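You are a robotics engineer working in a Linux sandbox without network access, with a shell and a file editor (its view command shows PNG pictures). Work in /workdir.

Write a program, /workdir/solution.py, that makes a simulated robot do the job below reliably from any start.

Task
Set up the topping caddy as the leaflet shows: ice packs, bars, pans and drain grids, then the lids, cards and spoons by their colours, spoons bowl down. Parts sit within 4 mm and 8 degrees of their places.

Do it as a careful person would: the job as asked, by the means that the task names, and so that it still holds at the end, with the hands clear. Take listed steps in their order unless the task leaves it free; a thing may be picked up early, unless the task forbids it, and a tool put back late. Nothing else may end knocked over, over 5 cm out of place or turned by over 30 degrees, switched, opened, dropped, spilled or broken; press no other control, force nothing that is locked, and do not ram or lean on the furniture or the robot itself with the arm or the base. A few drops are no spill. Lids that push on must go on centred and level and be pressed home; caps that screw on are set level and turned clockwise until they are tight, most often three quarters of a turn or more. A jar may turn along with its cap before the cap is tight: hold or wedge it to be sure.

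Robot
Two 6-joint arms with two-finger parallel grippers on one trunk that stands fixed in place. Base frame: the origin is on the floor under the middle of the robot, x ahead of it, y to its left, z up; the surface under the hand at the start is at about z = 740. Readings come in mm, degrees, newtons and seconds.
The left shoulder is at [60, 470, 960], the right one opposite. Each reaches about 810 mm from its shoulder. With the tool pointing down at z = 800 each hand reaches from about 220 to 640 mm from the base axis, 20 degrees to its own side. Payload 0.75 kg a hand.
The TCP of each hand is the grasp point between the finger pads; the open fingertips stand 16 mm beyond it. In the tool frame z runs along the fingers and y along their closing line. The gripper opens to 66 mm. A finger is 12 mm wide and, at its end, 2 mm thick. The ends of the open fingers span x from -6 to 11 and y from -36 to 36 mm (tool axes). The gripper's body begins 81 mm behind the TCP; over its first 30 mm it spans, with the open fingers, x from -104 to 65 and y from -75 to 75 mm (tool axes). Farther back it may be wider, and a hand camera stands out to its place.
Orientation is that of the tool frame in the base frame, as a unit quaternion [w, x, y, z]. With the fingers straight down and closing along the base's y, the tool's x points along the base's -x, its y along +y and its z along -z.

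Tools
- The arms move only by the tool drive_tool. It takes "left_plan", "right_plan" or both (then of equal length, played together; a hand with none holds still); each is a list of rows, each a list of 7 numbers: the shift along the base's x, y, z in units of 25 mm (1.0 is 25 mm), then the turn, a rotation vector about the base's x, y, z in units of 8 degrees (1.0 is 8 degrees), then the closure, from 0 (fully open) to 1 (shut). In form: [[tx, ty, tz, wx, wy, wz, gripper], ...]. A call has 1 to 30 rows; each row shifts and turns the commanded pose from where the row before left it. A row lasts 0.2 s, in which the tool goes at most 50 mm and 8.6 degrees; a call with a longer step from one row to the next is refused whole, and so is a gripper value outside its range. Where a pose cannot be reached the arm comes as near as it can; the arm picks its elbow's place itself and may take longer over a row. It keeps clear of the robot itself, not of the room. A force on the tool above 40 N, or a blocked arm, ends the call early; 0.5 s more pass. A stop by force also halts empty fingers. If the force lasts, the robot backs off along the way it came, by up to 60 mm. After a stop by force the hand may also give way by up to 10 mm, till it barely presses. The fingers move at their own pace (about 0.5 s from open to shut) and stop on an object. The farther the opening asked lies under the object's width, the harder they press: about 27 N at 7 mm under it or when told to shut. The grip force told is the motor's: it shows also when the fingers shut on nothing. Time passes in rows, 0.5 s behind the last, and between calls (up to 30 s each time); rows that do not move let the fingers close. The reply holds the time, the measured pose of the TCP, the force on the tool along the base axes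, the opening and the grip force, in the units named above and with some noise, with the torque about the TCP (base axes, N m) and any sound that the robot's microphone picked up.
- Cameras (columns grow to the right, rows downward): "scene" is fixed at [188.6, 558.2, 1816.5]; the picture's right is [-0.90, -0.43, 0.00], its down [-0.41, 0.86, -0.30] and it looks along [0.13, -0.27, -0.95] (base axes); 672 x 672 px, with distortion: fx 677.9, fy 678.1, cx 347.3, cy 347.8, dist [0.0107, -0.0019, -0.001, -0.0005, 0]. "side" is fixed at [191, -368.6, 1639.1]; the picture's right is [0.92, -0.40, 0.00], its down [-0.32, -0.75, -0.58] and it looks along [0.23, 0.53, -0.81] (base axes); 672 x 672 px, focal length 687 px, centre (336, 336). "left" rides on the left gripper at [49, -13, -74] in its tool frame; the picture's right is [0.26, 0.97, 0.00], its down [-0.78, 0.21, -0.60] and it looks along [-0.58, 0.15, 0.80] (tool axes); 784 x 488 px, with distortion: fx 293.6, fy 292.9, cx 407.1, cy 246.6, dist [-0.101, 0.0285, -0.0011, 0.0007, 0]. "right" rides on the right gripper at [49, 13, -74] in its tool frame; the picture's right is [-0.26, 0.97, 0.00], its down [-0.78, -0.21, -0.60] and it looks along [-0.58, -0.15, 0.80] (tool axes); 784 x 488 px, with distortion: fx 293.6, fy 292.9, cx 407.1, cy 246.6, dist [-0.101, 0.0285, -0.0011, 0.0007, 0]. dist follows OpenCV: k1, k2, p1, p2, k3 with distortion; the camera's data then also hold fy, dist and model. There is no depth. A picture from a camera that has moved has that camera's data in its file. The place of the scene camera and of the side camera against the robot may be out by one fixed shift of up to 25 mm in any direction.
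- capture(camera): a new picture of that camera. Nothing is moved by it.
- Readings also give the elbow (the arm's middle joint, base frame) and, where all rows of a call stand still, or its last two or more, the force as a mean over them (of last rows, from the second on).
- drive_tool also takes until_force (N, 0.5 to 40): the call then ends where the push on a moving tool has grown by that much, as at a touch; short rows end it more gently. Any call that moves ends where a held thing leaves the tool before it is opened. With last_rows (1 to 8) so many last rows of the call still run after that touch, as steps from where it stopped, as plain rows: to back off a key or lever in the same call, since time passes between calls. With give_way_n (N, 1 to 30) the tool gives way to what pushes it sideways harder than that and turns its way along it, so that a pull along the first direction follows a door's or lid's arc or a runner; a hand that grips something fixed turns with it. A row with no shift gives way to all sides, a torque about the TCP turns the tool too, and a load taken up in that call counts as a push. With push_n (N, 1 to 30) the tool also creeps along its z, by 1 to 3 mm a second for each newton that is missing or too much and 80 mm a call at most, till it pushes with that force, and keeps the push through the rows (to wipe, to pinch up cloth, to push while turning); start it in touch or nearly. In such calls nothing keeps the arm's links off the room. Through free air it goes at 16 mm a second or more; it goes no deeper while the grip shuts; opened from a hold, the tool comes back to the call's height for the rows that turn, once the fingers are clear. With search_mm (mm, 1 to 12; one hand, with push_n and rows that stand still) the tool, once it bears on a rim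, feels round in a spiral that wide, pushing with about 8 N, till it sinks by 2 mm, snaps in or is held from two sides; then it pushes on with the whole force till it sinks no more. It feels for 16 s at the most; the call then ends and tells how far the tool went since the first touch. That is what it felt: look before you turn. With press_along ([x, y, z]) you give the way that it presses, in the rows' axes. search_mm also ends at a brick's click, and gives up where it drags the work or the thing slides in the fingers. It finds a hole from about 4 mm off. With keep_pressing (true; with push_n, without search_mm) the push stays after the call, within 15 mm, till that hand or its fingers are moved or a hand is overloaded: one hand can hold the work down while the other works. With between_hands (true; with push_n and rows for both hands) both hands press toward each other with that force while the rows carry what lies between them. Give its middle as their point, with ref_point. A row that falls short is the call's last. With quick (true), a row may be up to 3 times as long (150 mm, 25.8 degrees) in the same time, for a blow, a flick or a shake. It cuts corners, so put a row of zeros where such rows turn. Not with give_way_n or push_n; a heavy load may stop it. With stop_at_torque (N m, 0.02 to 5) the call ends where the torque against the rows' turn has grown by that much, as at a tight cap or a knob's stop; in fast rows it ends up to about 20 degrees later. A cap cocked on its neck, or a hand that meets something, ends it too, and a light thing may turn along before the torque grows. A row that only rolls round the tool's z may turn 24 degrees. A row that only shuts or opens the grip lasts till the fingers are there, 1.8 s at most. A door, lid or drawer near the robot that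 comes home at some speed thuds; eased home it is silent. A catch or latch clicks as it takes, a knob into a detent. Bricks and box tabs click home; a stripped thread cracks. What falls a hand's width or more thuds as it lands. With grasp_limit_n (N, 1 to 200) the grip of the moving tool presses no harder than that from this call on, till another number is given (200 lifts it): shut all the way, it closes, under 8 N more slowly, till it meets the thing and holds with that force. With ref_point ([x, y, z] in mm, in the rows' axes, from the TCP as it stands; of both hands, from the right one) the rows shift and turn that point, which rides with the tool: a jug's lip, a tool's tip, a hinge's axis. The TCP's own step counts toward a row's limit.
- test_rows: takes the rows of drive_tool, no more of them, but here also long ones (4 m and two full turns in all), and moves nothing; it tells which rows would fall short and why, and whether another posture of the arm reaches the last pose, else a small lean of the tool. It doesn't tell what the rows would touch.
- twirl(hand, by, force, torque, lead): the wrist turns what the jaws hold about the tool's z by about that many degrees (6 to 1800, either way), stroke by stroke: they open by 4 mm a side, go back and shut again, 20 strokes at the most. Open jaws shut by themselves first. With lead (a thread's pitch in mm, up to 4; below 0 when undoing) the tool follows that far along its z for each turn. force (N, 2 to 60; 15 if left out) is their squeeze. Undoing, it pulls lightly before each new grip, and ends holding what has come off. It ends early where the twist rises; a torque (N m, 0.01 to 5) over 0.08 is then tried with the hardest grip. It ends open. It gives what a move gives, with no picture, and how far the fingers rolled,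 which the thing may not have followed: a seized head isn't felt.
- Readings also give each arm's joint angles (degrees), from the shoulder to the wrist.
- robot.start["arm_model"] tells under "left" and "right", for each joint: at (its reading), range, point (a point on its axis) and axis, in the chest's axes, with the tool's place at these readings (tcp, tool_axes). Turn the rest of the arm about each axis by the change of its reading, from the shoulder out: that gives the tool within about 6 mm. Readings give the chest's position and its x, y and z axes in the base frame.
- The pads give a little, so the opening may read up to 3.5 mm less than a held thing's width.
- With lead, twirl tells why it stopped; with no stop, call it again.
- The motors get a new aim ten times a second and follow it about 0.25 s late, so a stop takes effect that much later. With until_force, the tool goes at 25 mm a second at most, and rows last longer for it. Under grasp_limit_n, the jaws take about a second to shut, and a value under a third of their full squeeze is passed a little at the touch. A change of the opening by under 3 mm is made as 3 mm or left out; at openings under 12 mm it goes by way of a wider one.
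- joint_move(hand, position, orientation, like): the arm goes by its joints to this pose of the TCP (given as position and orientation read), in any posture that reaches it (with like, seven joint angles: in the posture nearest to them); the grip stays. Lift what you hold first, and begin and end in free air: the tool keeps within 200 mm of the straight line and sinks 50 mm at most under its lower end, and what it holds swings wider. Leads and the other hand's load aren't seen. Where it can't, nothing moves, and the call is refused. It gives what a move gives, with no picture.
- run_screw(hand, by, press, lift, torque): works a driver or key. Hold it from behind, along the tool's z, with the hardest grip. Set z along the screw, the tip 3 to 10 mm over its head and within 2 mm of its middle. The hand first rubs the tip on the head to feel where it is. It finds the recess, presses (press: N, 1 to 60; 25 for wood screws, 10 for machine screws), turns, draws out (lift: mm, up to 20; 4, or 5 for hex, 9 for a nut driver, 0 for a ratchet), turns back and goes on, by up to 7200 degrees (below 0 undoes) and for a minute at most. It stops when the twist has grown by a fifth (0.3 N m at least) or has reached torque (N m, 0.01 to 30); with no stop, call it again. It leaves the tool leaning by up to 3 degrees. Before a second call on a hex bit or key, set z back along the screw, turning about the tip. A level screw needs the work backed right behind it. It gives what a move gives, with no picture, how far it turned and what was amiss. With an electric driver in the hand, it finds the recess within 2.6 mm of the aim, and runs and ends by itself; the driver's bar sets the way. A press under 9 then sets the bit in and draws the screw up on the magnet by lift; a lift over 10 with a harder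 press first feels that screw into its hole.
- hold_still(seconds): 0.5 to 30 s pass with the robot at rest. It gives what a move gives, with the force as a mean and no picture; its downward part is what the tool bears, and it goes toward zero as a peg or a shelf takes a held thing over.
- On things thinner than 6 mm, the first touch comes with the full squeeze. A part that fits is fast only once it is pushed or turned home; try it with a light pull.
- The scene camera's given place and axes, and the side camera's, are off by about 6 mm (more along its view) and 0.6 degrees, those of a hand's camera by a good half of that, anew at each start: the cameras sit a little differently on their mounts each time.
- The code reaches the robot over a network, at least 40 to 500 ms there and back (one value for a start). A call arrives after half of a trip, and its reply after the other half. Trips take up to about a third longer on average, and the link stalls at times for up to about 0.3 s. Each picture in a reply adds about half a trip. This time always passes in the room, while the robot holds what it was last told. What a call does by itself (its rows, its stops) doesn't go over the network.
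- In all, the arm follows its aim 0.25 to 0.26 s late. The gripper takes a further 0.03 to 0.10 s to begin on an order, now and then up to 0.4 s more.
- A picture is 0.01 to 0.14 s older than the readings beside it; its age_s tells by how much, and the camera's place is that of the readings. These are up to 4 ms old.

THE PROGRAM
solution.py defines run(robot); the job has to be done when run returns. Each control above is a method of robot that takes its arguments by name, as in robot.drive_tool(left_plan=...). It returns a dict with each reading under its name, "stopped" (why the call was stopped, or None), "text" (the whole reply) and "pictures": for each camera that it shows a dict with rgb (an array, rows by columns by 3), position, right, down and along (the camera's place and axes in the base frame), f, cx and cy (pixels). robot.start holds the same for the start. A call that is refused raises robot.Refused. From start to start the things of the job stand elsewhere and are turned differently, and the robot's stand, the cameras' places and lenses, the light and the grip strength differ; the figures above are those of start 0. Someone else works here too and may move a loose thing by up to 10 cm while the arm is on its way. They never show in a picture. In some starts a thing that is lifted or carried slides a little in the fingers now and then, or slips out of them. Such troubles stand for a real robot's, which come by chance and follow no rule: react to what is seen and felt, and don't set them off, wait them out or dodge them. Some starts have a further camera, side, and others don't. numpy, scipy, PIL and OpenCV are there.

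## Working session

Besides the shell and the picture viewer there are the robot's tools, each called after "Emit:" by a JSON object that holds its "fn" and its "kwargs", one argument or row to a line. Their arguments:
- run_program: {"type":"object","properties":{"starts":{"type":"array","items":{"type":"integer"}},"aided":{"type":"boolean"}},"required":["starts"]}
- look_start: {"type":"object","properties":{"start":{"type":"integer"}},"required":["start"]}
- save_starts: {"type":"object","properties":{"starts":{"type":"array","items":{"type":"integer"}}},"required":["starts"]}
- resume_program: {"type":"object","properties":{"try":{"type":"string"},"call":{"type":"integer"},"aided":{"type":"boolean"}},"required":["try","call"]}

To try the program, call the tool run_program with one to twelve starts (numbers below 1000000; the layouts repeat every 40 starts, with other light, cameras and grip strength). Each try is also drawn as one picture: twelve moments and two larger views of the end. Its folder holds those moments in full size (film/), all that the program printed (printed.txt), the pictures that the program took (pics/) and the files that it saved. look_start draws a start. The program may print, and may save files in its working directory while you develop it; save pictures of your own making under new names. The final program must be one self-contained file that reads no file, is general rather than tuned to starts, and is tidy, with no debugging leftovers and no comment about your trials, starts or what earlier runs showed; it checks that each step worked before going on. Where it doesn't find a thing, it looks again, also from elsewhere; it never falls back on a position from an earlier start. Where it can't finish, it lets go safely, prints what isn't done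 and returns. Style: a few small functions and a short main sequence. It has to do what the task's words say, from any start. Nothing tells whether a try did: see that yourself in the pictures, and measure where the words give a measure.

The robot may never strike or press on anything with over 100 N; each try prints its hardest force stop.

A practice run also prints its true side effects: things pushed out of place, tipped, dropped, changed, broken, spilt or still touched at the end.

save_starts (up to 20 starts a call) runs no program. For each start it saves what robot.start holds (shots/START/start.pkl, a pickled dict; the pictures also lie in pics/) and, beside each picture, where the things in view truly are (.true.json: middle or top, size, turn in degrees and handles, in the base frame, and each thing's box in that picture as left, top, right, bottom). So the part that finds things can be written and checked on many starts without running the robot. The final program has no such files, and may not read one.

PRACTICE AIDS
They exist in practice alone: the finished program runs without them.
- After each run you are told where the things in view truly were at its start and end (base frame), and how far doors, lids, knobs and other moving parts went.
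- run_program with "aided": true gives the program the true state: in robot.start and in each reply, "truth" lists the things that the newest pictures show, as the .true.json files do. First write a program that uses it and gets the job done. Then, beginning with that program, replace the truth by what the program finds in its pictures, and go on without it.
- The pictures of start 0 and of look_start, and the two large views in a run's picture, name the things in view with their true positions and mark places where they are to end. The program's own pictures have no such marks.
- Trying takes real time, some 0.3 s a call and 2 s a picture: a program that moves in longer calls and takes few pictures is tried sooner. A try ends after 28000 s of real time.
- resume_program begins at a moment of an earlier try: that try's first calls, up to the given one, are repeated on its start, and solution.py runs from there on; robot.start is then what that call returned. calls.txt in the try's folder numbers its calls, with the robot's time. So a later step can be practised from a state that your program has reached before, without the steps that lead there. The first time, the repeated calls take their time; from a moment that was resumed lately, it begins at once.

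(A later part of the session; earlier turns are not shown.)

Emit:
{"fn": "run_program", "kwargs": {
  "starts": [2000,2003,2004,2008,2009,2012,2016,2019,2021,2027]
}}

```text
start 2000: the program ran to its end; ended at 2014 s after 880 calls; force stops 0; side effects: none; picture: runs/035_start2000/film.png
truly, at the start (base frame, mm): topping caddy middle [416.0, 248.0, 775.0], turned -22.0 degrees; ice pack middle [512.0, 42.0, 754.0], turned -93.0 degrees; pan bar middle [362.0, -138.0, 756.0], turned -90.0 degrees; ice pack middle [512.0, -36.0, 754.0], turned -87.0 degrees; pan bar middle [362.0, -174.0, 756.0], turned -90.0 degrees; topping pan middle [352.0, 660.0, 769.0], turned -90.0 degrees; drain grid middle [357.0, 44.0, 758.0], turned -90.0 degrees; yellow pan lid middle [493.0, 566.0, 758.0], turned -90.0 degrees; cheese card middle [584.0, 479.0, 764.0], turned -90.0 degrees; yellow topping spoon middle [530.0, -134.0, 753.0], turned 90.0 degrees; topping pan middle [352.0, 566.0, 769.0], turned -90.0 degrees; drain grid middle [357.0, -22.0, 758.0], turned -90.0 degrees; green pan lid middle [494.0, 472.0, 758.0], turned -90.0 degrees; chives card middle [583.0, 655.0, 764.0], turned -90.0 degrees; green topping spoon middle [530.0, -172.0, 753.0], turned 90.0 degrees; topping pan middle [353.0, 472.0, 769.0], turned -90.0 degrees
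truly, at the end (base frame, mm): topping caddy middle [501.0, 243.0, 775.0], turned -25.0 degrees; ice pack middle [460.0, 271.0, 762.0], turned -24.0 degrees; pan bar middle [469.0, 264.0, 804.0], turned 155.0 degrees; ice pack middle [549.0, 230.0, 762.0], turned -24.0 degrees; pan bar middle [539.0, 234.0, 804.0], turned -24.0 degrees; topping pan middle [574.0, 217.0, 799.0], turned 156.0 degrees; drain grid middle [436.0, 282.0, 792.0], turned -24.0 degrees; yellow pan lid middle [436.0, 282.0, 831.0], turned 156.0 degrees; cheese card middle [395.0, 193.0, 772.0], turned -25.0 degrees; yellow topping spoon middle [467.0, 350.0, 814.0], turned -24.0 degrees; topping pan middle [503.0, 249.0, 799.0], turned 156.0 degrees; drain grid middle [505.0, 248.0, 792.0], turned -24.0 degrees; green pan lid middle [504.0, 250.0, 831.0], turned 156.0 degrees; chives card middle [464.0, 162.0, 772.0], turned 155.0 degrees; green topping spoon middle [537.0, 319.0, 814.0], turned -25.0 degrees; topping pan middle [436.0, 281.0, 799.0], turned -24.0 degrees
the fingers met something at the bar
the yellow card did not go in
the yellow spoon does not sit right
the yellow spoon does not sit right
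the yellow spoon does not sit right
the red spoon does not sit right
the caddy is set up

start 2003: the program ran to its end; ended at 398 s after 157 calls; force stops 0; side effects: none; picture: runs/035_start2003/film.png
truly, at the start (base frame, mm): topping caddy middle [474.0, 202.0, 775.0], turned 11.0 degrees; ice pack middle [580.0, -12.0, 754.0], turned -95.0 degrees; pan bar middle [423.0, -185.0, 756.0], turned -92.0 degrees; ice pack middle [577.0, -90.0, 754.0], turned -89.0 degrees; pan bar middle [390.0, -255.0, 755.0], turned -125.0 degrees; topping pan middle [408.0, 609.0, 769.0], turned -90.0 degrees; drain grid middle [425.0, -3.0, 758.0], turned -92.0 degrees; yellow pan lid middle [549.0, 515.0, 758.0], turned -90.0 degrees; cheese card middle [639.0, 427.0, 764.0], turned -90.0 degrees; yellow topping spoon middle [590.0, -188.0, 753.0], turned 88.0 degrees; topping pan middle [408.0, 515.0, 769.0], turned -90.0 degrees; drain grid middle [422.0, -69.0, 758.0], turned -92.0 degrees; green pan lid middle [549.0, 421.0, 758.0], turned -90.0 degrees; chives card middle [639.0, 603.0, 764.0], turned -90.0 degrees; green topping spoon middle [588.0, -226.0, 753.0], turned 88.0 degrees; topping pan middle [408.0, 421.0, 769.0], turned -90.0 degrees
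truly, at the end (base frame, mm): topping caddy middle [474.0, 202.0, 775.0], turned 11.0 degrees; ice pack middle [421.0, 199.0, 762.0], turned -170.0 degrees; pan bar middle [423.0, -185.0, 756.0], turned -92.0 degrees; ice pack middle [520.0, 218.0, 762.0], turned 10.0 degrees; pan bar middle [390.0, -255.0, 755.0], turned -125.0 degrees; topping pan middle [408.0, 609.0, 769.0], turned -90.0 degrees; drain grid middle [425.0, -3.0, 758.0], turned -92.0 degrees; yellow pan lid middle [549.0, 515.0, 758.0], turned -90.0 degrees; cheese card middle [639.0, 427.0, 764.0], turned -90.0 degrees; yellow topping spoon middle [590.0, -188.0, 753.0], turned 88.0 degrees; topping pan middle [408.0, 515.0, 769.0], turned -90.0 degrees; drain grid middle [422.0, -69.0, 758.0], turned -92.0 degrees; green pan lid middle [549.0, 421.0, 758.0], turned -90.0 degrees; chives card middle [639.0, 603.0, 764.0], turned -90.0 degrees; green topping spoon middle [588.0, -226.0, 753.0], turned 88.0 degrees; topping pan middle [408.0, 421.0, 769.0], turned -90.0 degrees
no hand gets at the bar
no hand gets at the bar
no hand gets at the bar
no hand gets at the bar
no hand gets at the bar
no hand gets at the bar
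no hand gets at the bar
no hand gets at the bar
no hand gets at the bar
no hand gets at the bar
no hand gets at the bar
no hand gets at the bar
no hand gets at the bar
no hand gets at the bar
no hand gets at the bar
no hand gets at the bar
no hand gets at the bar
no hand gets at the bar
no hand gets at the bar
no hand gets at the bar
no hand gets at the bar
no hand gets at the bar
no hand gets at the bar
no hand gets at the bar
no hand gets at the bar
no hand gets at the bar
no hand gets at the bar
no hand gets at the bar
no hand gets at the bar
no hand gets at the bar
no hand gets at the bar
no hand gets at the bar
no hand gets at the bar
no hand gets at the bar
no hand gets at the bar
no hand gets at the bar
no hand gets at the bar
no hand gets at the bar
no hand gets at the bar
no hand gets at the bar
the bar does not get into its place
not in place: bar, bar, pan, pan, pan, drain grid, drain grid, drain grid, yellow lid, green lid, red lid, yellow card, green card, red card, yellow spoon, green spoon, red spoon

start 2004: the program ran to its end; ended at 2135 s after 895 calls; force stops 0; side effects: none; picture: runs/035_start2004/film.png
truly, at the start (base frame, mm): topping caddy middle [515.0, 181.0, 775.0], turned 5.0 degrees; ice pack middle [623.0, -38.0, 754.0], turned -95.0 degrees; pan bar middle [467.0, -213.0, 756.0], turned -92.0 degrees; ice pack middle [620.0, -116.0, 754.0], turned -89.0 degrees; pan bar middle [455.0, -285.0, 746.0], turned -94.0 degrees; topping pan middle [458.0, 559.0, 769.0], turned -90.0 degrees; drain grid middle [468.0, -31.0, 758.0], turned -92.0 degrees; yellow pan lid middle [599.0, 465.0, 758.0], turned -90.0 degrees; cheese card middle [689.0, 377.0, 764.0], turned -90.0 degrees; yellow topping spoon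 middle [635.0, -215.0, 753.0], turned 88.0 degrees; topping pan middle [458.0, 465.0, 769.0], turned -90.0 degrees; drain grid middle [466.0, -97.0, 758.0], turned -92.0 degrees; green pan lid middle [599.0, 371.0, 758.0], turned -90.0 degrees; chives card middle [689.0, 553.0, 764.0], turned -90.0 degrees; green topping spoon middle [633.0, -253.0, 753.0], turned 88.0 degrees; topping pan middle [458.0, 371.0, 769.0], turned -90.0 degrees
truly, at the end (base frame, mm): topping caddy middle [514.0, 181.0, 775.0], turned 5.0 degrees; ice pack middle [464.0, 183.0, 762.0], turned -175.0 degrees; pan bar middle [476.0, 185.0, 804.0], turned -175.0 degrees; ice pack middle [562.0, 193.0, 762.0], turned 6.0 degrees; pan bar middle [552.0, 192.0, 804.0], turned 5.0 degrees; topping pan middle [590.0, 194.0, 799.0], turned -175.0 degrees; drain grid middle [438.0, 180.0, 792.0], turned 7.0 degrees; yellow pan lid middle [438.0, 181.0, 831.0], turned -174.0 degrees; cheese card middle [446.0, 85.0, 772.0], turned 5.0 degrees; yellow topping spoon middle [431.0, 256.0, 815.0], turned 5.0 degrees; topping pan middle [513.0, 188.0, 799.0], turned 5.0 degrees; drain grid middle [514.0, 190.0, 792.0], turned 6.0 degrees; green pan lid middle [513.0, 189.0, 831.0], turned -174.0 degrees; chives card middle [522.0, 92.0, 772.0], turned -175.0 degrees; green topping spoon middle [506.0, 264.0, 814.0], turned 6.0 degrees; topping pan middle [438.0, 181.0, 799.0], turned 6.0 degrees
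the bar is not where it was
the pan does not sit right
the red spoon did not go in
the red spoon does not sit right
the caddy is set up

start 2008: the program ran to its end; ended at 2460 s after 1143 calls; force stops 0; side effects: none; picture: runs/035_start2008/film.png
truly, at the start (base frame, mm): topping caddy middle [515.0, 102.0, 775.0], turned -88.0 degrees; ice pack middle [612.0, -96.0, 754.0], turned -95.0 degrees; pan bar middle [457.0, -272.0, 756.0], turned -92.0 degrees; ice pack middle [610.0, -174.0, 754.0], turned -89.0 degrees; pan bar middle [456.0, -308.0, 756.0], turned -92.0 degrees; topping pan middle [458.0, 509.0, 769.0], turned -90.0 degrees; drain grid middle [457.0, -90.0, 758.0], turned -92.0 degrees; yellow pan lid middle [599.0, 415.0, 758.0], turned -90.0 degrees; cheese card middle [689.0, 327.0, 764.0], turned -90.0 degrees; yellow topping spoon middle [625.0, -273.0, 753.0], turned 88.0 degrees; topping pan middle [458.0, 415.0, 769.0], turned -90.0 degrees; drain grid middle [456.0, -156.0, 758.0], turned -92.0 degrees; green pan lid middle [599.0, 321.0, 758.0], turned -90.0 degrees; chives card middle [689.0, 503.0, 764.0], turned -90.0 degrees; green topping spoon middle [624.0, -311.0, 753.0], turned 88.0 degrees; topping pan middle [458.0, 321.0, 769.0], turned -90.0 degrees
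truly, at the end (base frame, mm): topping caddy middle [496.0, 116.0, 775.0], turned -80.0 degrees; ice pack middle [495.0, 167.0, 762.0], turned 101.0 degrees; pan bar middle [498.0, 155.0, 804.0], turned 100.0 degrees; ice pack middle [513.0, 70.0, 762.0], turned 100.0 degrees; pan bar middle [509.0, 80.0, 804.0], turned 100.0 degrees; topping pan middle [517.0, 42.0, 799.0], turned 101.0 degrees; drain grid middle [490.0, 190.0, 792.0], turned -79.0 degrees; yellow pan lid middle [491.0, 190.0, 831.0], turned -80.0 degrees; cheese card middle [395.0, 175.0, 772.0], turned -80.0 degrees; yellow topping spoon middle [566.0, 202.0, 814.0], turned -80.0 degrees; topping pan middle [504.0, 117.0, 799.0], turned 100.0 degrees; drain grid middle [505.0, 116.0, 792.0], turned -79.0 degrees; green pan lid middle [504.0, 116.0, 831.0], turned -80.0 degrees; chives card middle [408.0, 101.0, 772.0], turned -80.0 degrees; green topping spoon middle [578.0, 128.0, 814.0], turned -80.0 degrees; topping pan middle [490.0, 191.0, 799.0], turned -80.0 degrees
the bar did not go in
the pan does not sit right
the drain grid does not sit right
the green card is not where it was
the green card did not go in
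the red card is not where it was
the green lid does not sit right
the red spoon does not sit right
the yellow spoon does not sit right
the yellow spoon does not sit right
the green spoon does not sit right
the yellow spoon does not sit right
the caddy is set up

start 2009: the program ran to its end; ended at 2327 s after 951 calls; force stops 0; side effects: none; picture: runs/035_start2009/film.png
truly, at the start (base frame, mm): topping caddy middle [479.0, 102.0, 775.0], turned 15.0 degrees; ice pack middle [570.0, -92.0, 754.0], turned -92.0 degrees; pan bar middle [423.0, -274.0, 756.0], turned -89.0 degrees; ice pack middle [571.0, -170.0, 754.0], turned -86.0 degrees; pan bar middle [392.0, -345.0, 755.0], turned 119.0 degrees; topping pan middle [404.0, 512.0, 769.0], turned -91.0 degrees; drain grid middle [415.0, -92.0, 758.0], turned -89.0 degrees; yellow pan lid middle [543.0, 414.0, 758.0], turned -91.0 degrees; cheese card middle [631.0, 324.0, 764.0], turned -91.0 degrees; yellow topping spoon middle [590.0, -267.0, 753.0], turned 91.0 degrees; topping pan middle [402.0, 418.0, 769.0], turned -91.0 degrees; drain grid middle [416.0, -158.0, 758.0], turned -89.0 degrees; green pan lid middle [541.0, 320.0, 758.0], turned -91.0 degrees; chives card middle [635.0, 500.0, 764.0], turned -91.0 degrees; green topping spoon middle [591.0, -305.0, 753.0], turned 91.0 degrees; topping pan middle [400.0, 324.0, 769.0], turned -91.0 degrees
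truly, at the end (base frame, mm): topping caddy middle [452.0, 130.0, 775.0], turned 15.0 degrees; ice pack middle [405.0, 121.0, 762.0], turned -165.0 degrees; pan bar middle [414.0, 126.0, 804.0], turned 15.0 degrees; ice pack middle [502.0, 146.0, 762.0], turned 15.0 degrees; pan bar middle [487.0, 146.0, 804.0], turned 15.0 degrees; topping pan middle [524.0, 156.0, 799.0], turned 15.0 degrees; drain grid middle [379.0, 116.0, 792.0], turned 17.0 degrees; yellow pan lid middle [378.0, 116.0, 831.0], turned -163.0 degrees; cheese card middle [403.0, 24.0, 772.0], turned 15.0 degrees; yellow topping spoon middle [356.0, 190.0, 814.0], turned 15.0 degrees; topping pan middle [451.0, 136.0, 799.0], turned 16.0 degrees; drain grid middle [453.0, 138.0, 792.0], turned 16.0 degrees; green pan lid middle [451.0, 137.0, 831.0], turned -164.0 degrees; chives card middle [476.0, 44.0, 772.0], turned -165.0 degrees; green topping spoon middle [430.0, 210.0, 814.0], turned 15.0 degrees; topping pan middle [377.0, 117.0, 799.0], turned 16.0 degrees
the blue ice pack slipped out of the left hand
the blue ice pack slipped out of the left hand
the fingers did not get a good hold of the blue ice pack
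the blue ice pack did not come along
the bar did not go in
the bar did not go in
the green card did not go in
the red spoon does not sit right
the caddy is set up

start 2012: the program ran to its end; ended at 2110 s after 945 calls; force stops 0; side effects: none; picture: runs/035_start2012/film.png
truly, at the start (base frame, mm): topping caddy middle [498.0, 107.0, 775.0], turned -78.0 degrees; ice pack middle [559.0, -106.0, 754.0], turned -92.0 degrees; pan bar middle [413.0, -290.0, 756.0], turned -89.0 degrees; ice pack middle [561.0, -184.0, 754.0], turned -86.0 degrees; pan bar middle [414.0, -326.0, 756.0], turned -89.0 degrees; topping pan middle [408.0, 509.0, 769.0], turned -90.0 degrees; drain grid middle [404.0, -108.0, 758.0], turned -89.0 degrees; yellow pan lid middle [549.0, 415.0, 758.0], turned -90.0 degrees; cheese card middle [639.0, 327.0, 764.0], turned -90.0 degrees; yellow topping spoon middle [580.0, -282.0, 753.0], turned 91.0 degrees; topping pan middle [408.0, 415.0, 769.0], turned -90.0 degrees; drain grid middle [405.0, -174.0, 758.0], turned -89.0 degrees; green pan lid middle [549.0, 321.0, 758.0], turned -90.0 degrees; chives card middle [639.0, 503.0, 764.0], turned -90.0 degrees; green topping spoon middle [581.0, -320.0, 753.0], turned 91.0 degrees; topping pan middle [408.0, 321.0, 769.0], turned -90.0 degrees
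truly, at the end (base frame, mm): topping caddy middle [469.0, 124.0, 775.0], turned -73.0 degrees; ice pack middle [463.0, 175.0, 762.0], turned 107.0 degrees; pan bar middle [465.0, 162.0, 804.0], turned 107.0 degrees; ice pack middle [492.0, 79.0, 762.0], turned 107.0 degrees; pan bar middle [488.0, 89.0, 804.0], turned 107.0 degrees; topping pan middle [500.0, 54.0, 799.0], turned 107.0 degrees; drain grid middle [456.0, 198.0, 792.0], turned -72.0 degrees; yellow pan lid middle [456.0, 198.0, 831.0], turned -73.0 degrees; cheese card middle [362.0, 170.0, 772.0], turned -73.0 degrees; yellow topping spoon middle [528.0, 220.0, 814.0], turned -73.0 degrees; topping pan middle [477.0, 125.0, 799.0], turned 107.0 degrees; drain grid middle [479.0, 124.0, 792.0], turned -72.0 degrees; green pan lid middle [476.0, 124.0, 831.0], turned -73.0 degrees; chives card middle [385.0, 97.0, 772.0], turned 108.0 degrees; green topping spoon middle [550.0, 146.0, 814.0], turned -72.0 degrees; topping pan middle [455.0, 198.0, 799.0], turned -73.0 degrees
the pan does not sit right
the drain grid did not go in
the drain grid has slid in the fingers
the drain grid is not where it was
the yellow spoon does not sit right
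the green spoon does not sit right
the red spoon does not sit right
the yellow lid does not sit right
the yellow spoon does not sit right
the caddy is set up

start 2016: the program ran to its end; ended at 2361 s after 1082 calls; force stops 0; side effects: none; picture: runs/035_start2016/film.png
truly, at the start (base frame, mm): topping caddy middle [507.0, 117.0, 775.0], turned -101.0 degrees; ice pack middle [566.0, -99.0, 754.0], turned -91.0 degrees; pan bar middle [421.0, -283.0, 756.0], turned -88.0 degrees; ice pack middle [568.0, -177.0, 754.0], turned -85.0 degrees; pan bar middle [422.0, -319.0, 756.0], turned -88.0 degrees; topping pan middle [408.0, 509.0, 769.0], turned -90.0 degrees; drain grid middle [411.0, -102.0, 758.0], turned -88.0 degrees; yellow pan lid middle [549.0, 415.0, 758.0], turned -90.0 degrees; cheese card middle [639.0, 327.0, 764.0], turned -90.0 degrees; yellow topping spoon middle [588.0, -275.0, 753.0], turned 92.0 degrees; topping pan middle [408.0, 415.0, 769.0], turned -90.0 degrees; drain grid middle [413.0, -167.0, 758.0], turned -88.0 degrees; green pan lid middle [549.0, 321.0, 758.0], turned -90.0 degrees; chives card middle [639.0, 503.0, 764.0], turned -90.0 degrees; green topping spoon middle [589.0, -313.0, 753.0], turned 92.0 degrees; topping pan middle [408.0, 321.0, 769.0], turned -90.0 degrees
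truly, at the end (base frame, mm): topping caddy middle [477.0, 134.0, 775.0], turned -97.0 degrees; ice pack middle [490.0, 181.0, 762.0], turned -97.0 degrees; pan bar middle [490.0, 170.0, 804.0], turned -97.0 degrees; ice pack middle [481.0, 82.0, 762.0], turned -96.0 degrees; pan bar middle [481.0, 95.0, 804.0], turned -97.0 degrees; topping pan middle [477.0, 57.0, 799.0], turned 83.0 degrees; drain grid middle [495.0, 206.0, 792.0], turned -97.0 degrees; yellow pan lid middle [495.0, 207.0, 831.0], turned -97.0 degrees; cheese card middle [398.0, 219.0, 772.0], turned 83.0 degrees; yellow topping spoon middle [569.0, 197.0, 814.0], turned -97.0 degrees; topping pan middle [485.0, 133.0, 799.0], turned 82.0 degrees; drain grid middle [486.0, 131.0, 792.0], turned -98.0 degrees; green pan lid middle [484.0, 132.0, 831.0], turned -98.0 degrees; chives card middle [389.0, 143.0, 772.0], turned -97.0 degrees; green topping spoon middle [560.0, 123.0, 814.0], turned -98.0 degrees; topping pan middle [494.0, 208.0, 799.0], turned -97.0 degrees
the pan has slid in the fingers
the green lid did not go in
the yellow spoon has slid in the fingers
the yellow spoon does not sit right
the red spoon does not sit right
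the red spoon does not sit right
the red spoon does not sit right
the green spoon does not sit right
the red spoon does not sit right
the red spoon does not sit right
the red spoon does not sit right
the yellow spoon does not sit right
the green spoon does not sit right
the caddy is set up

start 2019: the program ran to its end; ended at 3543 s after 1260 calls; force stops 0; side effects: none; picture: runs/035_start2019/film.png
truly, at the start (base frame, mm): topping caddy middle [551.0, 167.0, 775.0], turned 99.0 degrees; ice pack middle [617.0, -45.0, 754.0], turned -93.0 degrees; pan bar middle [467.0, -225.0, 756.0], turned -90.0 degrees; ice pack middle [617.0, -123.0, 754.0], turned -87.0 degrees; pan bar middle [415.0, -305.0, 746.0], turned -87.0 degrees; topping pan middle [458.0, 559.0, 769.0], turned -90.0 degrees; drain grid middle [462.0, -43.0, 758.0], turned -90.0 degrees; yellow pan lid middle [599.0, 465.0, 758.0], turned -90.0 degrees; cheese card middle [689.0, 377.0, 764.0], turned -90.0 degrees; yellow topping spoon middle [634.0, -221.0, 753.0], turned 90.0 degrees; topping pan middle [458.0, 465.0, 769.0], turned -90.0 degrees; drain grid middle [462.0, -109.0, 758.0], turned -90.0 degrees; green pan lid middle [599.0, 371.0, 758.0], turned -90.0 degrees; chives card middle [689.0, 553.0, 764.0], turned -90.0 degrees; green topping spoon middle [634.0, -259.0, 753.0], turned 90.0 degrees; topping pan middle [458.0, 371.0, 769.0], turned -90.0 degrees
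truly, at the end (base frame, mm): topping caddy middle [517.0, 195.0, 775.0], turned 97.0 degrees; ice pack middle [522.0, 143.0, 762.0], turned -83.0 degrees; pan bar middle [515.0, 157.0, 804.0], turned 97.0 degrees; ice pack middle [510.0, 243.0, 762.0], turned 97.0 degrees; pan bar middle [506.0, 232.0, 804.0], turned -83.0 degrees; topping pan middle [503.0, 268.0, 799.0], turned 97.0 degrees; drain grid middle [518.0, 119.0, 792.0], turned -83.0 degrees; yellow pan lid middle [515.0, 120.0, 831.0], turned -83.0 degrees; cheese card middle [614.0, 130.0, 772.0], turned -83.0 degrees; yellow topping spoon middle [635.0, -222.0, 753.0], turned 90.0 degrees; topping pan middle [512.0, 193.0, 799.0], turned 97.0 degrees; drain grid middle [512.0, 190.0, 792.0], turned -83.0 degrees; green pan lid middle [511.0, 193.0, 831.0], turned -84.0 degrees; chives card middle [605.0, 206.0, 772.0], turned 97.0 degrees; green topping spoon middle [635.0, -260.0, 753.0], turned 90.0 degrees; topping pan middle [516.0, 120.0, 799.0], turned 97.0 degrees
the caddy has been moved
the blue ice pack is not where it was
the blue ice pack does not sit right
the blue ice pack slipped out of the left hand
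the bar is not where it was
the pan slipped out of the left hand
the drain grid does not sit right
the red card is not where it was
the fingers did not get a good hold of the red card
the fingers did not get a good hold of the red card
the red card is not where it was
the red card is not where it was
the fingers did not get a good hold of the red card
the red card slipped out of the left hand
the red card did not go in
the red card did not go in
the red card does not get into its place
not in place: red card, yellow spoon, green spoon, red spoon

start 2021: the program ran to its end; ended at 1892 s after 869 calls; force stops 0; side effects: none; picture: runs/035_start2021/film.png
truly, at the start (base frame, mm): topping caddy middle [479.0, 95.0, 775.0], turned -175.0 degrees; ice pack middle [580.0, -114.0, 754.0], turned -98.0 degrees; pan bar middle [415.0, -281.0, 756.0], turned -95.0 degrees; ice pack middle [573.0, -192.0, 754.0], turned -92.0 degrees; pan bar middle [413.0, -347.0, 746.0], turned -94.0 degrees; topping pan middle [408.0, 509.0, 769.0], turned -90.0 degrees; drain grid middle [426.0, -99.0, 758.0], turned -95.0 degrees; yellow pan lid middle [549.0, 415.0, 758.0], turned -90.0 degrees; cheese card middle [639.0, 327.0, 764.0], turned -90.0 degrees; yellow topping spoon middle [582.0, -291.0, 753.0], turned 85.0 degrees; topping pan middle [408.0, 415.0, 769.0], turned -90.0 degrees; drain grid middle [420.0, -165.0, 758.0], turned -95.0 degrees; green pan lid middle [549.0, 321.0, 758.0], turned -90.0 degrees; chives card middle [639.0, 503.0, 764.0], turned -90.0 degrees; green topping spoon middle [579.0, -329.0, 753.0], turned 85.0 degrees; topping pan middle [408.0, 321.0, 769.0], turned -90.0 degrees
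truly, at the end (base frame, mm): topping caddy middle [451.0, 120.0, 775.0], turned -178.0 degrees; ice pack middle [503.0, 115.0, 762.0], turned -178.0 degrees; pan bar middle [490.0, 114.0, 804.0], turned -178.0 degrees; ice pack middle [400.0, 111.0, 762.0], turned -179.0 degrees; pan bar middle [414.0, 111.0, 804.0], turned -89.0 degrees; topping pan middle [375.0, 110.0, 799.0], turned 2.0 degrees; drain grid middle [529.0, 114.0, 792.0], turned 1.0 degrees; yellow pan lid middle [528.0, 115.0, 831.0], turned -179.0 degrees; cheese card middle [524.0, 211.0, 772.0], turned 2.0 degrees; yellow topping spoon middle [532.0, 39.0, 814.0], turned -178.0 degrees; topping pan middle [450.0, 114.0, 799.0], turned 2.0 degrees; drain grid middle [451.0, 114.0, 792.0], turned 2.0 degrees; green pan lid middle [450.0, 114.0, 831.0], turned -179.0 degrees; chives card middle [449.0, 209.0, 772.0], turned -178.0 degrees; green topping spoon middle [456.0, 37.0, 815.0], turned -177.0 degrees; topping pan middle [528.0, 114.0, 799.0], turned 1.0 degrees
the pan does not sit right
the fingers met something at the drain grid
the drain grid does not sit right
the green card did not go in
the green spoon does not sit right
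the caddy is set up

start 2027: the program ran to its end; ended at 2047 s after 872 calls; force stops 0; side effects: none; picture: runs/035_start2027/film.png
truly, at the start (base frame, mm): topping caddy middle [464.0, 93.0, 775.0], turned 11.0 degrees; ice pack middle [575.0, -110.0, 754.0], turned -92.0 degrees; pan bar middle [427.0, -293.0, 756.0], turned -89.0 degrees; ice pack middle [622.0, -192.0, 754.0], turned 92.0 degrees; pan bar middle [381.0, -343.0, 758.0], turned -108.0 degrees; topping pan middle [408.0, 509.0, 769.0], turned -90.0 degrees; drain grid middle [420.0, -111.0, 758.0], turned -89.0 degrees; yellow pan lid middle [549.0, 415.0, 758.0], turned -90.0 degrees; cheese card middle [639.0, 327.0, 764.0], turned -90.0 degrees; yellow topping spoon middle [595.0, -286.0, 753.0], turned 91.0 degrees; topping pan middle [408.0, 415.0, 769.0], turned -90.0 degrees; drain grid middle [421.0, -177.0, 758.0], turned -89.0 degrees; green pan lid middle [549.0, 321.0, 758.0], turned -90.0 degrees; chives card middle [639.0, 503.0, 764.0], turned -90.0 degrees; green topping spoon middle [595.0, -324.0, 753.0], turned 91.0 degrees; topping pan middle [408.0, 321.0, 769.0], turned -90.0 degrees
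truly, at the end (base frame, mm): topping caddy middle [435.0, 121.0, 775.0], turned 11.0 degrees; ice pack middle [386.0, 117.0, 762.0], turned -169.0 degrees; pan bar middle [397.0, 121.0, 804.0], turned -169.0 degrees; ice pack middle [482.0, 135.0, 762.0], turned 10.0 degrees; pan bar middle [472.0, 134.0, 804.0], turned -169.0 degrees; topping pan middle [509.0, 140.0, 799.0], turned 10.0 degrees; drain grid middle [359.0, 115.0, 792.0], turned -168.0 degrees; yellow pan lid middle [359.0, 113.0, 832.0], turned -168.0 degrees; cheese card middle [378.0, 20.0, 772.0], turned 11.0 degrees; yellow topping spoon middle [344.0, 189.0, 814.0], turned 11.0 degrees; topping pan middle [436.0, 127.0, 799.0], turned 10.0 degrees; drain grid middle [436.0, 128.0, 792.0], turned 10.0 degrees; green pan lid middle [435.0, 128.0, 831.0], turned -170.0 degrees; chives card middle [452.0, 33.0, 772.0], turned -169.0 degrees; green topping spoon middle [418.0, 202.0, 814.0], turned 10.0 degrees; topping pan middle [359.0, 113.0, 799.0], turned 11.0 degrees
the bar is not where it was
the pan did not go in
the pan has slid in the fingers
the pan did not go in
the pan has slid in the fingers
the green lid has slid in the fingers
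the red card did not go in
the caddy is set up
```

```bash
cd /workdir; ls runs/035_start2003 runs/035_start2003/pics | head -40; ls runs/035_start2019/pics | wc -l; tail -30 runs/035_start2003/calls.txt | cut -c1-160
```

```text
runs/035_start2003:
calls.txt
film
film.png
pics
printed.txt
solution.py

runs/035_start2003/pics:
000_left.json
000_left.png
000_right.json
000_right.png
000_scene.json
000_scene.png
000_side.json
000_side.png
002_left.json
002_left.png
005_right.json
005_right.png
007_left.json
007_left.png
010_left.json
010_left.png
013_left.json
013_left.png
017_left.json
017_left.png
020_left.json
020_left.png
025_right.json
025_right.png
027_right.json
027_right.png
030_right.json
030_right.png
033_right.json
033_right.png
037_left.json
664
128 317.1 s drive_tool
129 317.1 s capture
130 322.6 s drive_tool
131 322.7 s capture
132 326.4 s drive_tool
133 327.7 s drive_tool
134 328.9 s drive_tool
135 330.5 s drive_tool
136 332.1 s drive_tool
137 334.4 s drive_tool
138 334.5 s capture
139 338.1 s drive_tool
140 338.2 s capture
141 341.2 s drive_tool
142 342.6 s drive_tool
143 343.8 s drive_tool
144 345.1 s drive_tool
145 346.5 s drive_tool
146 348.1 s drive_tool
147 349.7 s drive_tool
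148 351.3 s drive_tool
149 352.9 s drive_tool
150 353.0 s capture
151 354.9 s drive_tool
152 357.3 s drive_tool
153 359.7 s drive_tool
154 359.7 s capture
155 363.7 s drive_tool
156 363.8 s capture
157 398.2 s drive_tool
```

View /workdir/runs/035_start2003/film.png

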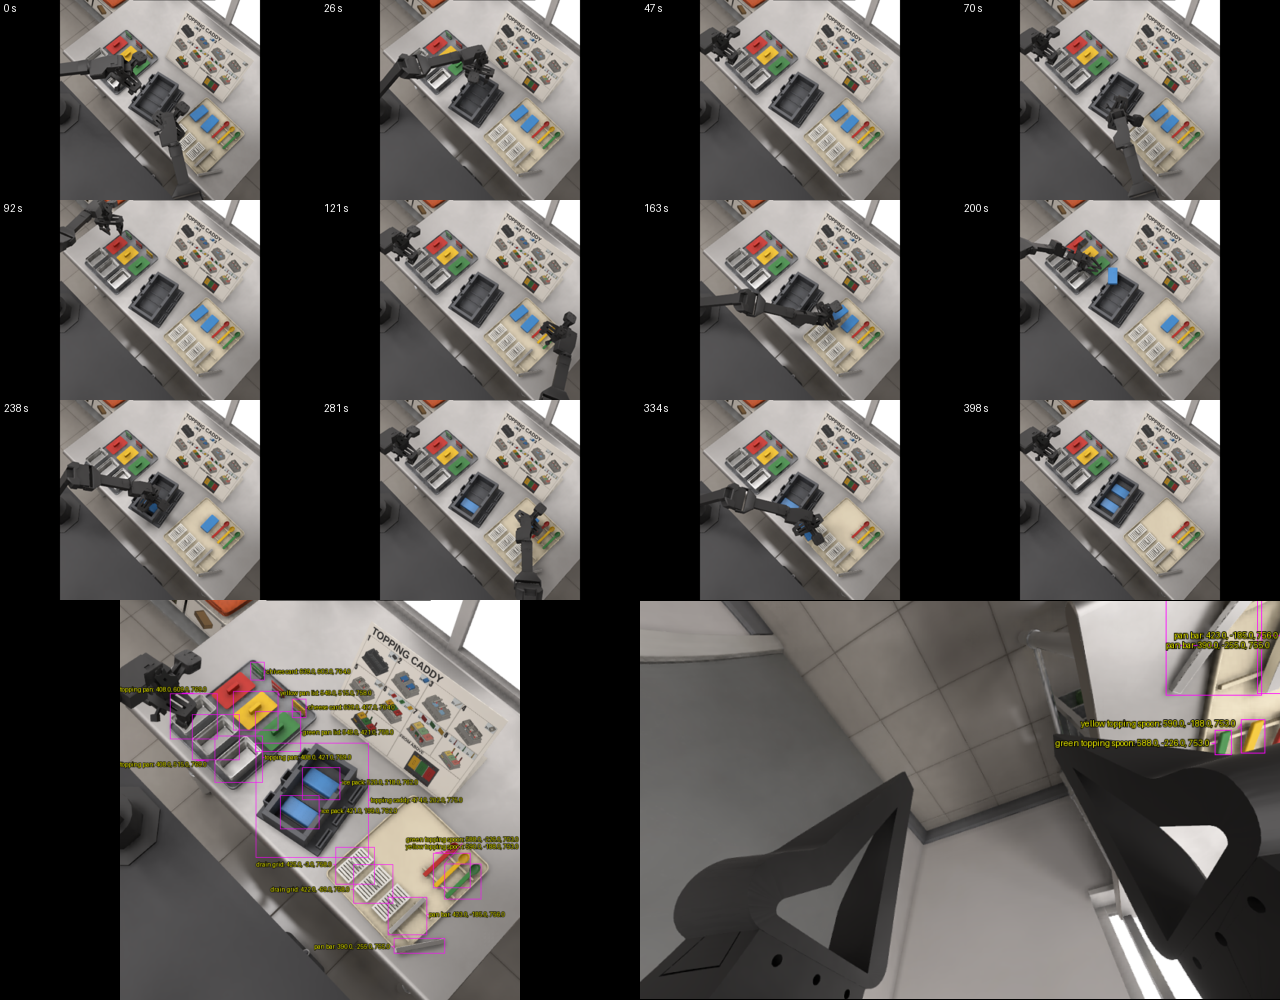

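```bash
cd /workdir; cat src/h_hands*
```

```text
# ---------------------------------------------------------------- handling things

ASIDE = np.array([(0, 0), (0, 0), (0, 1.8), (0, -1.8), (1.3, 0), (-1.3, 0), (0, 3.2), (0, -3.2)])
MOST_DRAWS = 5
CORNER_PATH = (0, 3.5, 9, 14), (-1.8, -0.5, 2.3, 0)    # depths, and how far a leading corner is then to its side


def fit_load(arm, views, others):
    """How the load sits in the fingers: about as before, unless the views clearly say otherwise."""
    def fit_about(guess, spread):
        return fit(load, [view.seen_from(arm.mount) for view in views], guess, spread, others, PAD)

    load, others = arm.load, [replace(other, place=invert(arm.tool()) @ other.place) for other in others]
    near = fit_about(load.taken, (1.2, 0.4, 0.7, 0.8, 2.5, 0.8))
    fits = [fit_about(load.place, (4, 0.6, 4, 1.5, 12, 1.5))]
    if max(near.support, fits[0].support) < (0.8 if load.colour else SEEN):
        turns = range(-30, 31, 15) if others else range(-60, 61, 15)
        fits += [fit_about(PAD @ turned(y=turn) @ invert(PAD) @ load.place, (8, 1.5, 6, 3, 8, 3)) for turn in turns]
    far = max(fits, key=lambda found: found.evidence)
    has_slid = far.support > SEEN and far.evidence > near.evidence + 6 + (0.02 if load.colour else 0.05) * near.count
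    return far if has_slid else near, has_slid


def sight_load(table, arm, view, step=None, others=()):
    """Corrects how the load sits in the fingers; tells whether it may be there.

    In doubt the hand takes a step, if it may, and so sees the load against another background.
    """
    found, has_slid = fit_load(arm, [view], others)
    if step is not None and found.count > 25 and (found.support < SURE or has_slid and not arm.load.colour):
        tool = pose(step) @ arm.tool()
        room = clearance(table.relief(15), tool, hand_points(arm.gap, arm.load))
        other = look_from(table, arm, arm.nearest_joints(raised(tool, np.clip(22 - room, 0, 50))))
        found, has_slid = fit_load(arm, [other] if arm.load.colour else [view, other], others)
    is_seen = found.support > (0.6 if arm.load.colour else 0.5)
    if is_seen and found.count > 25:
        arm.load.place, arm.load.taken = found.place, found.place if has_slid else arm.load.taken
    return is_seen or found.count <= 25


def stand_off(table, tool):
    """A pose behind a grasp where the open hand is clear and can look."""
    relief, points = table.relief(), hand_points(FULL_GAP)
    for distance in (55, 75, 95, 120):
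        if clearance(relief, backed(tool, distance), points) > 10:
            break
    return backed(tool, distance)


def close_on(table, thing, place, offer):
    """Brings the fingers round a thing, and shuts them."""
    arm, tool, pads = offer.arm, place @ offer.tool, PAD[:3, 3]
    arm.settle(backed(tool, 12), pads, tool[:3, 2], first=offer.grasp.opening)
    short = arm.push_on(backed(tool, 12), 12 * tool[:3, 2], pads, 1.2)
    if short > 3.5 or np.linalg.norm(arm.miss(tool, pads)) > 6:
        arm.slide(backed(tool, 40))
        raise Trouble(f"the fingers met something at the {thing}")
    taken = invert(offer.grasp.held @ from_twist(offset(tool, arm.tool()) * (1, 0, 1, 0, 1, 0)))
    arm.grip(0)
    if arm.gap < SHUT or abs(arm.gap + 0.7 - offer.grasp.width) > 2.5 + offer.grasp.width / 30:
        release(table, arm, offer.grasp.width)
        raise Trouble(f"the fingers did not get a good hold of the {thing}")
    arm.load = Load(thing.shape, thing.colour, taken, thing=thing, taken=taken, width=offer.grasp.width)


def release(table, arm, width):
    """Stops pressing, opens the fingers and backs away."""
    tool = arm.tool()
    arm.play([arm.joints] * 2, then=min(width + 11, FULL_GAP))
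    arm.creep(backed(tool, 20), 8)
    arm.slide(stand_off(table, tool), then=FULL_GAP)


def let_go(table, arm):
    load, arm.load = arm.load, None
    load.thing.place = arm.tool() @ load.place
    release(table, arm, 30 if load.shape is SPOON else load.width)    # a spoon would follow a finger


def take(table, thing, offer):
    """Looks at a thing from two sides and grips it, unless it lies otherwise than was planned for."""
    arm, before = offer.arm, thing.place
    behind = arm.nearest_joints(stand_off(table, thing.place @ offer.tool))
    aside = best_viewpoint(table, arm, thing, [arm.tool(behind) @ arm.mount])
    views = [look_from(table, arm, joints) for joints in (aside, behind)]
    measure(table, arm, thing, views)
    found = fit(thing, views[1:], thing.place, (0.6, 0.6, 0.3, 0.3, 0.3, 0.5), table.placed(thing), middle_of(thing))
    if found.support < 0.4:
        raise Trouble(f"the {thing} is not seen from close by")
    if abs(offset(before, found.place)).max() > 5:
        return
    if np.linalg.norm(offset(arm.tool(behind), arm.tool())) > 12:
        travel(table, arm, behind)
    close_on(table, thing, found.place, offer)
    thing.place = None


def lift(table, arm):
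    thing, tool = arm.load.thing, arm.tool()
    arm.creep(raised(tool, 30), 12)
    if not sight_load(table, arm, arm.look(), 30 * UP):
        arm.creep(tool)
        let_go(table, arm)
        raise Trouble(f"the {thing} did not come along")


def tool_over(arm, goal, height):
    """The tool's pose with its load some way up from a goal."""
    return pose(goal.way * height) @ goal.place @ invert(arm.load.place)


def height_over(arm, goal):
    """By how much the load's highest corner is still short of a goal."""
    points = corners(arm.load.shape.bounds)
    return ((carry(arm.tool() @ arm.load.place, points) - carry(goal.place, points)) @ goal.way).max()


def hover(table, arm, goal):
    """Carries the load to above its goal and looks at it."""
    before, above = arm.load.place, arm.nearest_joints(tool_over(arm, goal, goal.depth + HOVER))
    view, along = look_from(table, arm, above), table.caddy.place[:3, 0]
    aside = 75 * along * np.sign(along @ (arm.shoulder - arm.tool()[:3, 3]))    # off the lid of its own colour
    sight_load(table, arm, view, 30 * UP + aside * bool(arm.load.colour))
    if abs(offset(before, arm.load.place)).max() > 8:
        raise Trouble(f"the {arm.load} has slid in the fingers")
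    if np.linalg.norm(offset(arm.tool(), arm.tool(above))[:3]) > 45:
        travel(table, arm, above)
    return view


def lower(table, arm, goal, wiggle=0.0):
    """Lowers the load to its goal, wiggling it past the rim; tells whether it got there.

    A corner that leads is drawn to the end of the slot, so that the other one comes clear.
    """
    foot, home = carry(arm.load.place, arm.load.shape.bounds.mean(0)), tool_over(arm, goal, 0)
    heights = [goal.depth + 2, goal.depth - 3.5, *np.arange(goal.depth - 9, 4, -12), -goal.press]
    spots = [goal.way * height + goal.lead * np.interp(goal.depth - height, *CORNER_PATH) for height in heights]
    arm.settle(pose(spots[0]) @ home, foot, -goal.way)
    for (before, spot), height in zip(itertools.pairwise(spots), heights[1:]):
        slack = 4.5 - min(height, 0)
        short = arm.push_on(pose(before) @ home, spot - before, foot, slack, wiggle * (before is spots[0]))
        if short > slack + (height < 0) * goal.depth / 8:    # far enough in, it drops the rest of the way
            return False
    if arm.load.colour:    # a grey load does not stand out enough in there
        sight_load(table, arm, arm.look(), others=table.placed())
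    return height_over(arm, goal) < max(goal.depth / 3, 3.5)


def put_down(table, offer):
    hover(table, offer.arm, offer.goal)
    lower(table, offer.arm, offer.goal)
    let_go(table, offer.arm)


def seat(table, slot, offer):
    """Puts the load into its slot; where it has caught before, a little to one side."""
    arm = offer.arm
    if not sight_caddy(table, arm, hover(table, arm, offer.goal)) or arm.load.catches == 3:
        make_sure_of_caddy(table, arm)
        hover(table, arm, offer.goal)
    goal = min(slot.goals(table), key=lambda goal: np.linalg.norm(offset(goal.place, offer.goal.place)))
    aside = table.caddy.place[:3, :2] @ ASIDE[arm.load.catches]
    wiggle = 2.5 if slot.shape in (BAR, LID, CARD) or slot.thing.setbacks else 0
    if not lower(table, arm, replace(goal, place=pose(aside) @ goal.place), wiggle):
        arm.load.catches += 1
        arm.creep(raised(arm.tool(), goal.depth + 20), 10)
        raise Trouble(f"the {slot.thing} did not go in")
    let_go(table, arm)
    slot.thing.place, slot.checked = slot.place(table) if slot.shape in (CARD, SPOON) else goal.place, False


def straighten(table, slot, offer):
    """Sets a spoon upright without taking it out of its sheath."""
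    sight_caddy(table, offer.arm, offer.arm.look())
    lower(table, offer.arm, replace(slot.goals(table)[0], depth=10))
    let_go(table, offer.arm)
    slot.thing.place, slot.checked = slot.place(table), False


def hand_over(table, offer):
    """Passes the load to the other hand in the air."""
    giver, taking, load = offer.arm, offer.taker, offer.arm.load
    taker, tool = taking.arm, offer.goal.place @ invert(load.place)
    waiting = pose(apart(taker, giver)) @ backed(offer.goal.place @ taking.tool, 70)
    way, hand = route(table, taker, taker.nearest_joints(waiting)), hand_points(FULL_GAP)
    if min(cdist(carry(taker.tool(joints), hand), carry(giver.tool(), hand)).min() for joints in way) < 70:
        park(table, giver)
    taker.follow(way, first=FULL_GAP)
    travel(table, giver, giver.nearest_joints(pose(apart(giver, taker)) @ tool))
    giver.slide(tool)
    sight_load(table, giver, giver.look())
    place = giver.tool() @ load.place
    taker.slide(backed(place @ taking.tool, 45))
    found = fit(load, [taker.look()], place, (2, 2, 2, 1.5, 1.5, 1.5), frame=place @ taking.tool @ PAD)
    close_on(table, load.thing, found.place if found.support > 0.4 else place, taking)
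    giver.load = None
    giver.grip(min(load.width + 18, FULL_GAP))
    giver.slide(backed(tool, 70))
    sight_load(table, taker, taker.look(), apart(taker, giver) / 3)


def set_down(table, arm):
    """Leaves the load on a free spot, however it is turned: if it can, amid a tray, as it may fall over."""
    places, tool = RANDOM.permutation(resting_places(table, arm.load.thing))[:3000], arm.tool()
    points = carry(tool @ arm.load.place, corners(arm.load.shape.bounds))
    tools = np.array([pose(place[:3, 3] - (*points.mean(0)[:2], points[:, 2].min())) @ tool for place in places])
    middles = [thing.place[:2, 3] for thing in table.of_kind(TRAY) or [table.caddy]]
    costs = tool_costs(table.relief(), arm, tools, FULL_GAP, 20) + cdist(places[:, :2, 3], middles).min(1) / 30
    if np.isinf(costs.min()):
        raise Trouble(f"there is nowhere to leave the {arm.load}")
    put_down(table, Offer(0, arm, goal=Goal(tools[costs.argmin()] @ arm.load.place)))


def ways_to_nudge(table, arms, thing):
    """Arms, tool poses and steps that draw a thing into the open and within reach, with their costs."""
    crowd, relief, middle = table.relief(12, thing), table.relief(0, thing), middle_of(thing)[:3, 3]
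    points, front = carry(thing.place, outline_points(corners(thing.shape.bounds), 10)), table.extent()[0, 0]
    above = middle + np.arange(60, -30, -1)[:, None] * UP
    local = carry(invert(thing.place), above)
    spot = above[np.argmax(hidden(local, local[0], thing.shape.blocks, 0))]
    for arm, yaw in itertools.product(arms, range(0, 360, 30)):
        step = 25 * rotation((0, 0, yaw))[0]
        tools = pose(spot) @ turned(z=arm.bearing(spot)) @ ATTITUDES @ pose((-PAD[0, 3], 0, -TIP))
        costs = sum(tool_costs(relief, arm, pose(shift + 4 * UP) @ tools, 0, 20) for shift in (0, step))
        costs += 16 * (1 + tools[:, 2, 2])
        crowding = (heights_at(crowd, points + step) + np.maximum(front - (points + step)[:, 0], 0)).mean()
        too_far = max(np.linalg.norm(middle + step - nearest_arm(arms, middle).shoulder) - 660, 0)
        yield costs.min() + 3 * crowding + too_far, arm, tools[costs.argmin()], step


def nudge(table, arms, thing):
    """Draws along a thing that the fingers cannot get round, with their tips on it."""
    cost, arm, tool, step = min(ways_to_nudge(table, arms, thing), key=lambda way: way[0])
    if np.isinf(cost):
        raise Trouble(f"no hand gets at the {thing}")
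    clear_way(table, arms, arm)
    travel(table, arm, arm.nearest_joints(raised(tool, 30)), then=1)
    arm.settle(raised(tool, 6), PAD[:3, 3], -UP)
    arm.push_on(raised(tool, 6), -12 * UP, PAD[:3, 3], 2)
    arm.go_on(arm.tool(), step - UP, PAD[:3, 3], 0)
    arm.slide(raised(arm.tool(), 50), then=FULL_GAP)
    thing.place = pose(step) @ thing.place
    measure(table, arm, thing, [arm.look()])


def free_steps(table):
    """The steps that the caddy can make without meeting anything or leaving the table."""
    relief, front = table.relief(4, table.caddy, *table.contents()), table.extent()[0, 0] - 30
    rim = carry(table.caddy.place, ring(122, 101, 0)[:, :3] + CADDY.bounds.mean(0))
    steps = [length * rotation((0, 0, yaw))[0] for length in (15, 28, 42) for yaw in range(0, 360, 10)]
    steps = [step for step in steps if heights_at(relief, rim + step).max() < TABLE + 1 and (rim + step)[:, 0].min() > front]
    if not steps:
        raise Trouble("the caddy is hemmed in")
    return steps


def slide_caddy(table, arms, wish):
    """Slides the caddy by a sheath, as near as it can to a wished step. One that is in line turns it least."""
    def price(offer):
        tool = caddy.place @ offer.tool
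        lever = np.linalg.norm(np.cross(tool[:3, 3] - caddy.place[:3, 3], unit(step))[2])
        return offer.cost + lever / 40 + strain(offer.arm.joints_for(pose(step) @ tool))

    table.draws.append(np.zeros(3))
    caddy, step = table.caddy, min(free_steps(table), key=lambda step: np.linalg.norm(step - wish))
    offer = min(ways_to_take(table, arms, caddy), key=price, default=None)
    if offer is None:
        raise Trouble("no hand gets at the caddy")
    arm = offer.arm
    clear_way(table, arms, arm)
    if not sight_caddy(table, arm, look_from(table, arm, arm.nearest_joints(stand_off(table, caddy.place @ offer.tool)))):
        return make_sure_of_caddy(table, arm)
    close_on(table, caddy, caddy.place, offer)
    arm.load, before, table.draws[-1] = None, middle_of(caddy), step
    arm.go_on(arm.tool(), step, PAD[:3, 3])
    table.move_caddy(pose(step) @ caddy.place)
    release(table, arm, offer.grasp.width)
    table.move_caddy(seek_caddy(table, arm))
    table.draws[-1] = (middle_of(caddy) - before)[:3, 3]


def draw_caddy_near(table, arms, slot):
    """Slides the caddy a little way toward the arm that has to reach a slot on its far side."""
    if len(table.draws) > MOST_DRAWS:
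        raise Trouble(f"no hand gets at the place of the {slot.thing}")
    far = slot.place(table)[:3, 3]
    slide_caddy(table, arms, nearest_arm(arms, far).shoulder - far)


def push_caddy_back(table, arms):
    """Brings the caddy back to near where it stood."""
    for _ in range(4):
        moved = sum(table.draws, np.zeros(3))
        if np.linalg.norm(moved) > 45:
            try:
                slide_caddy(table, arms, -moved)
            except Trouble as trouble:
                print(trouble)
```

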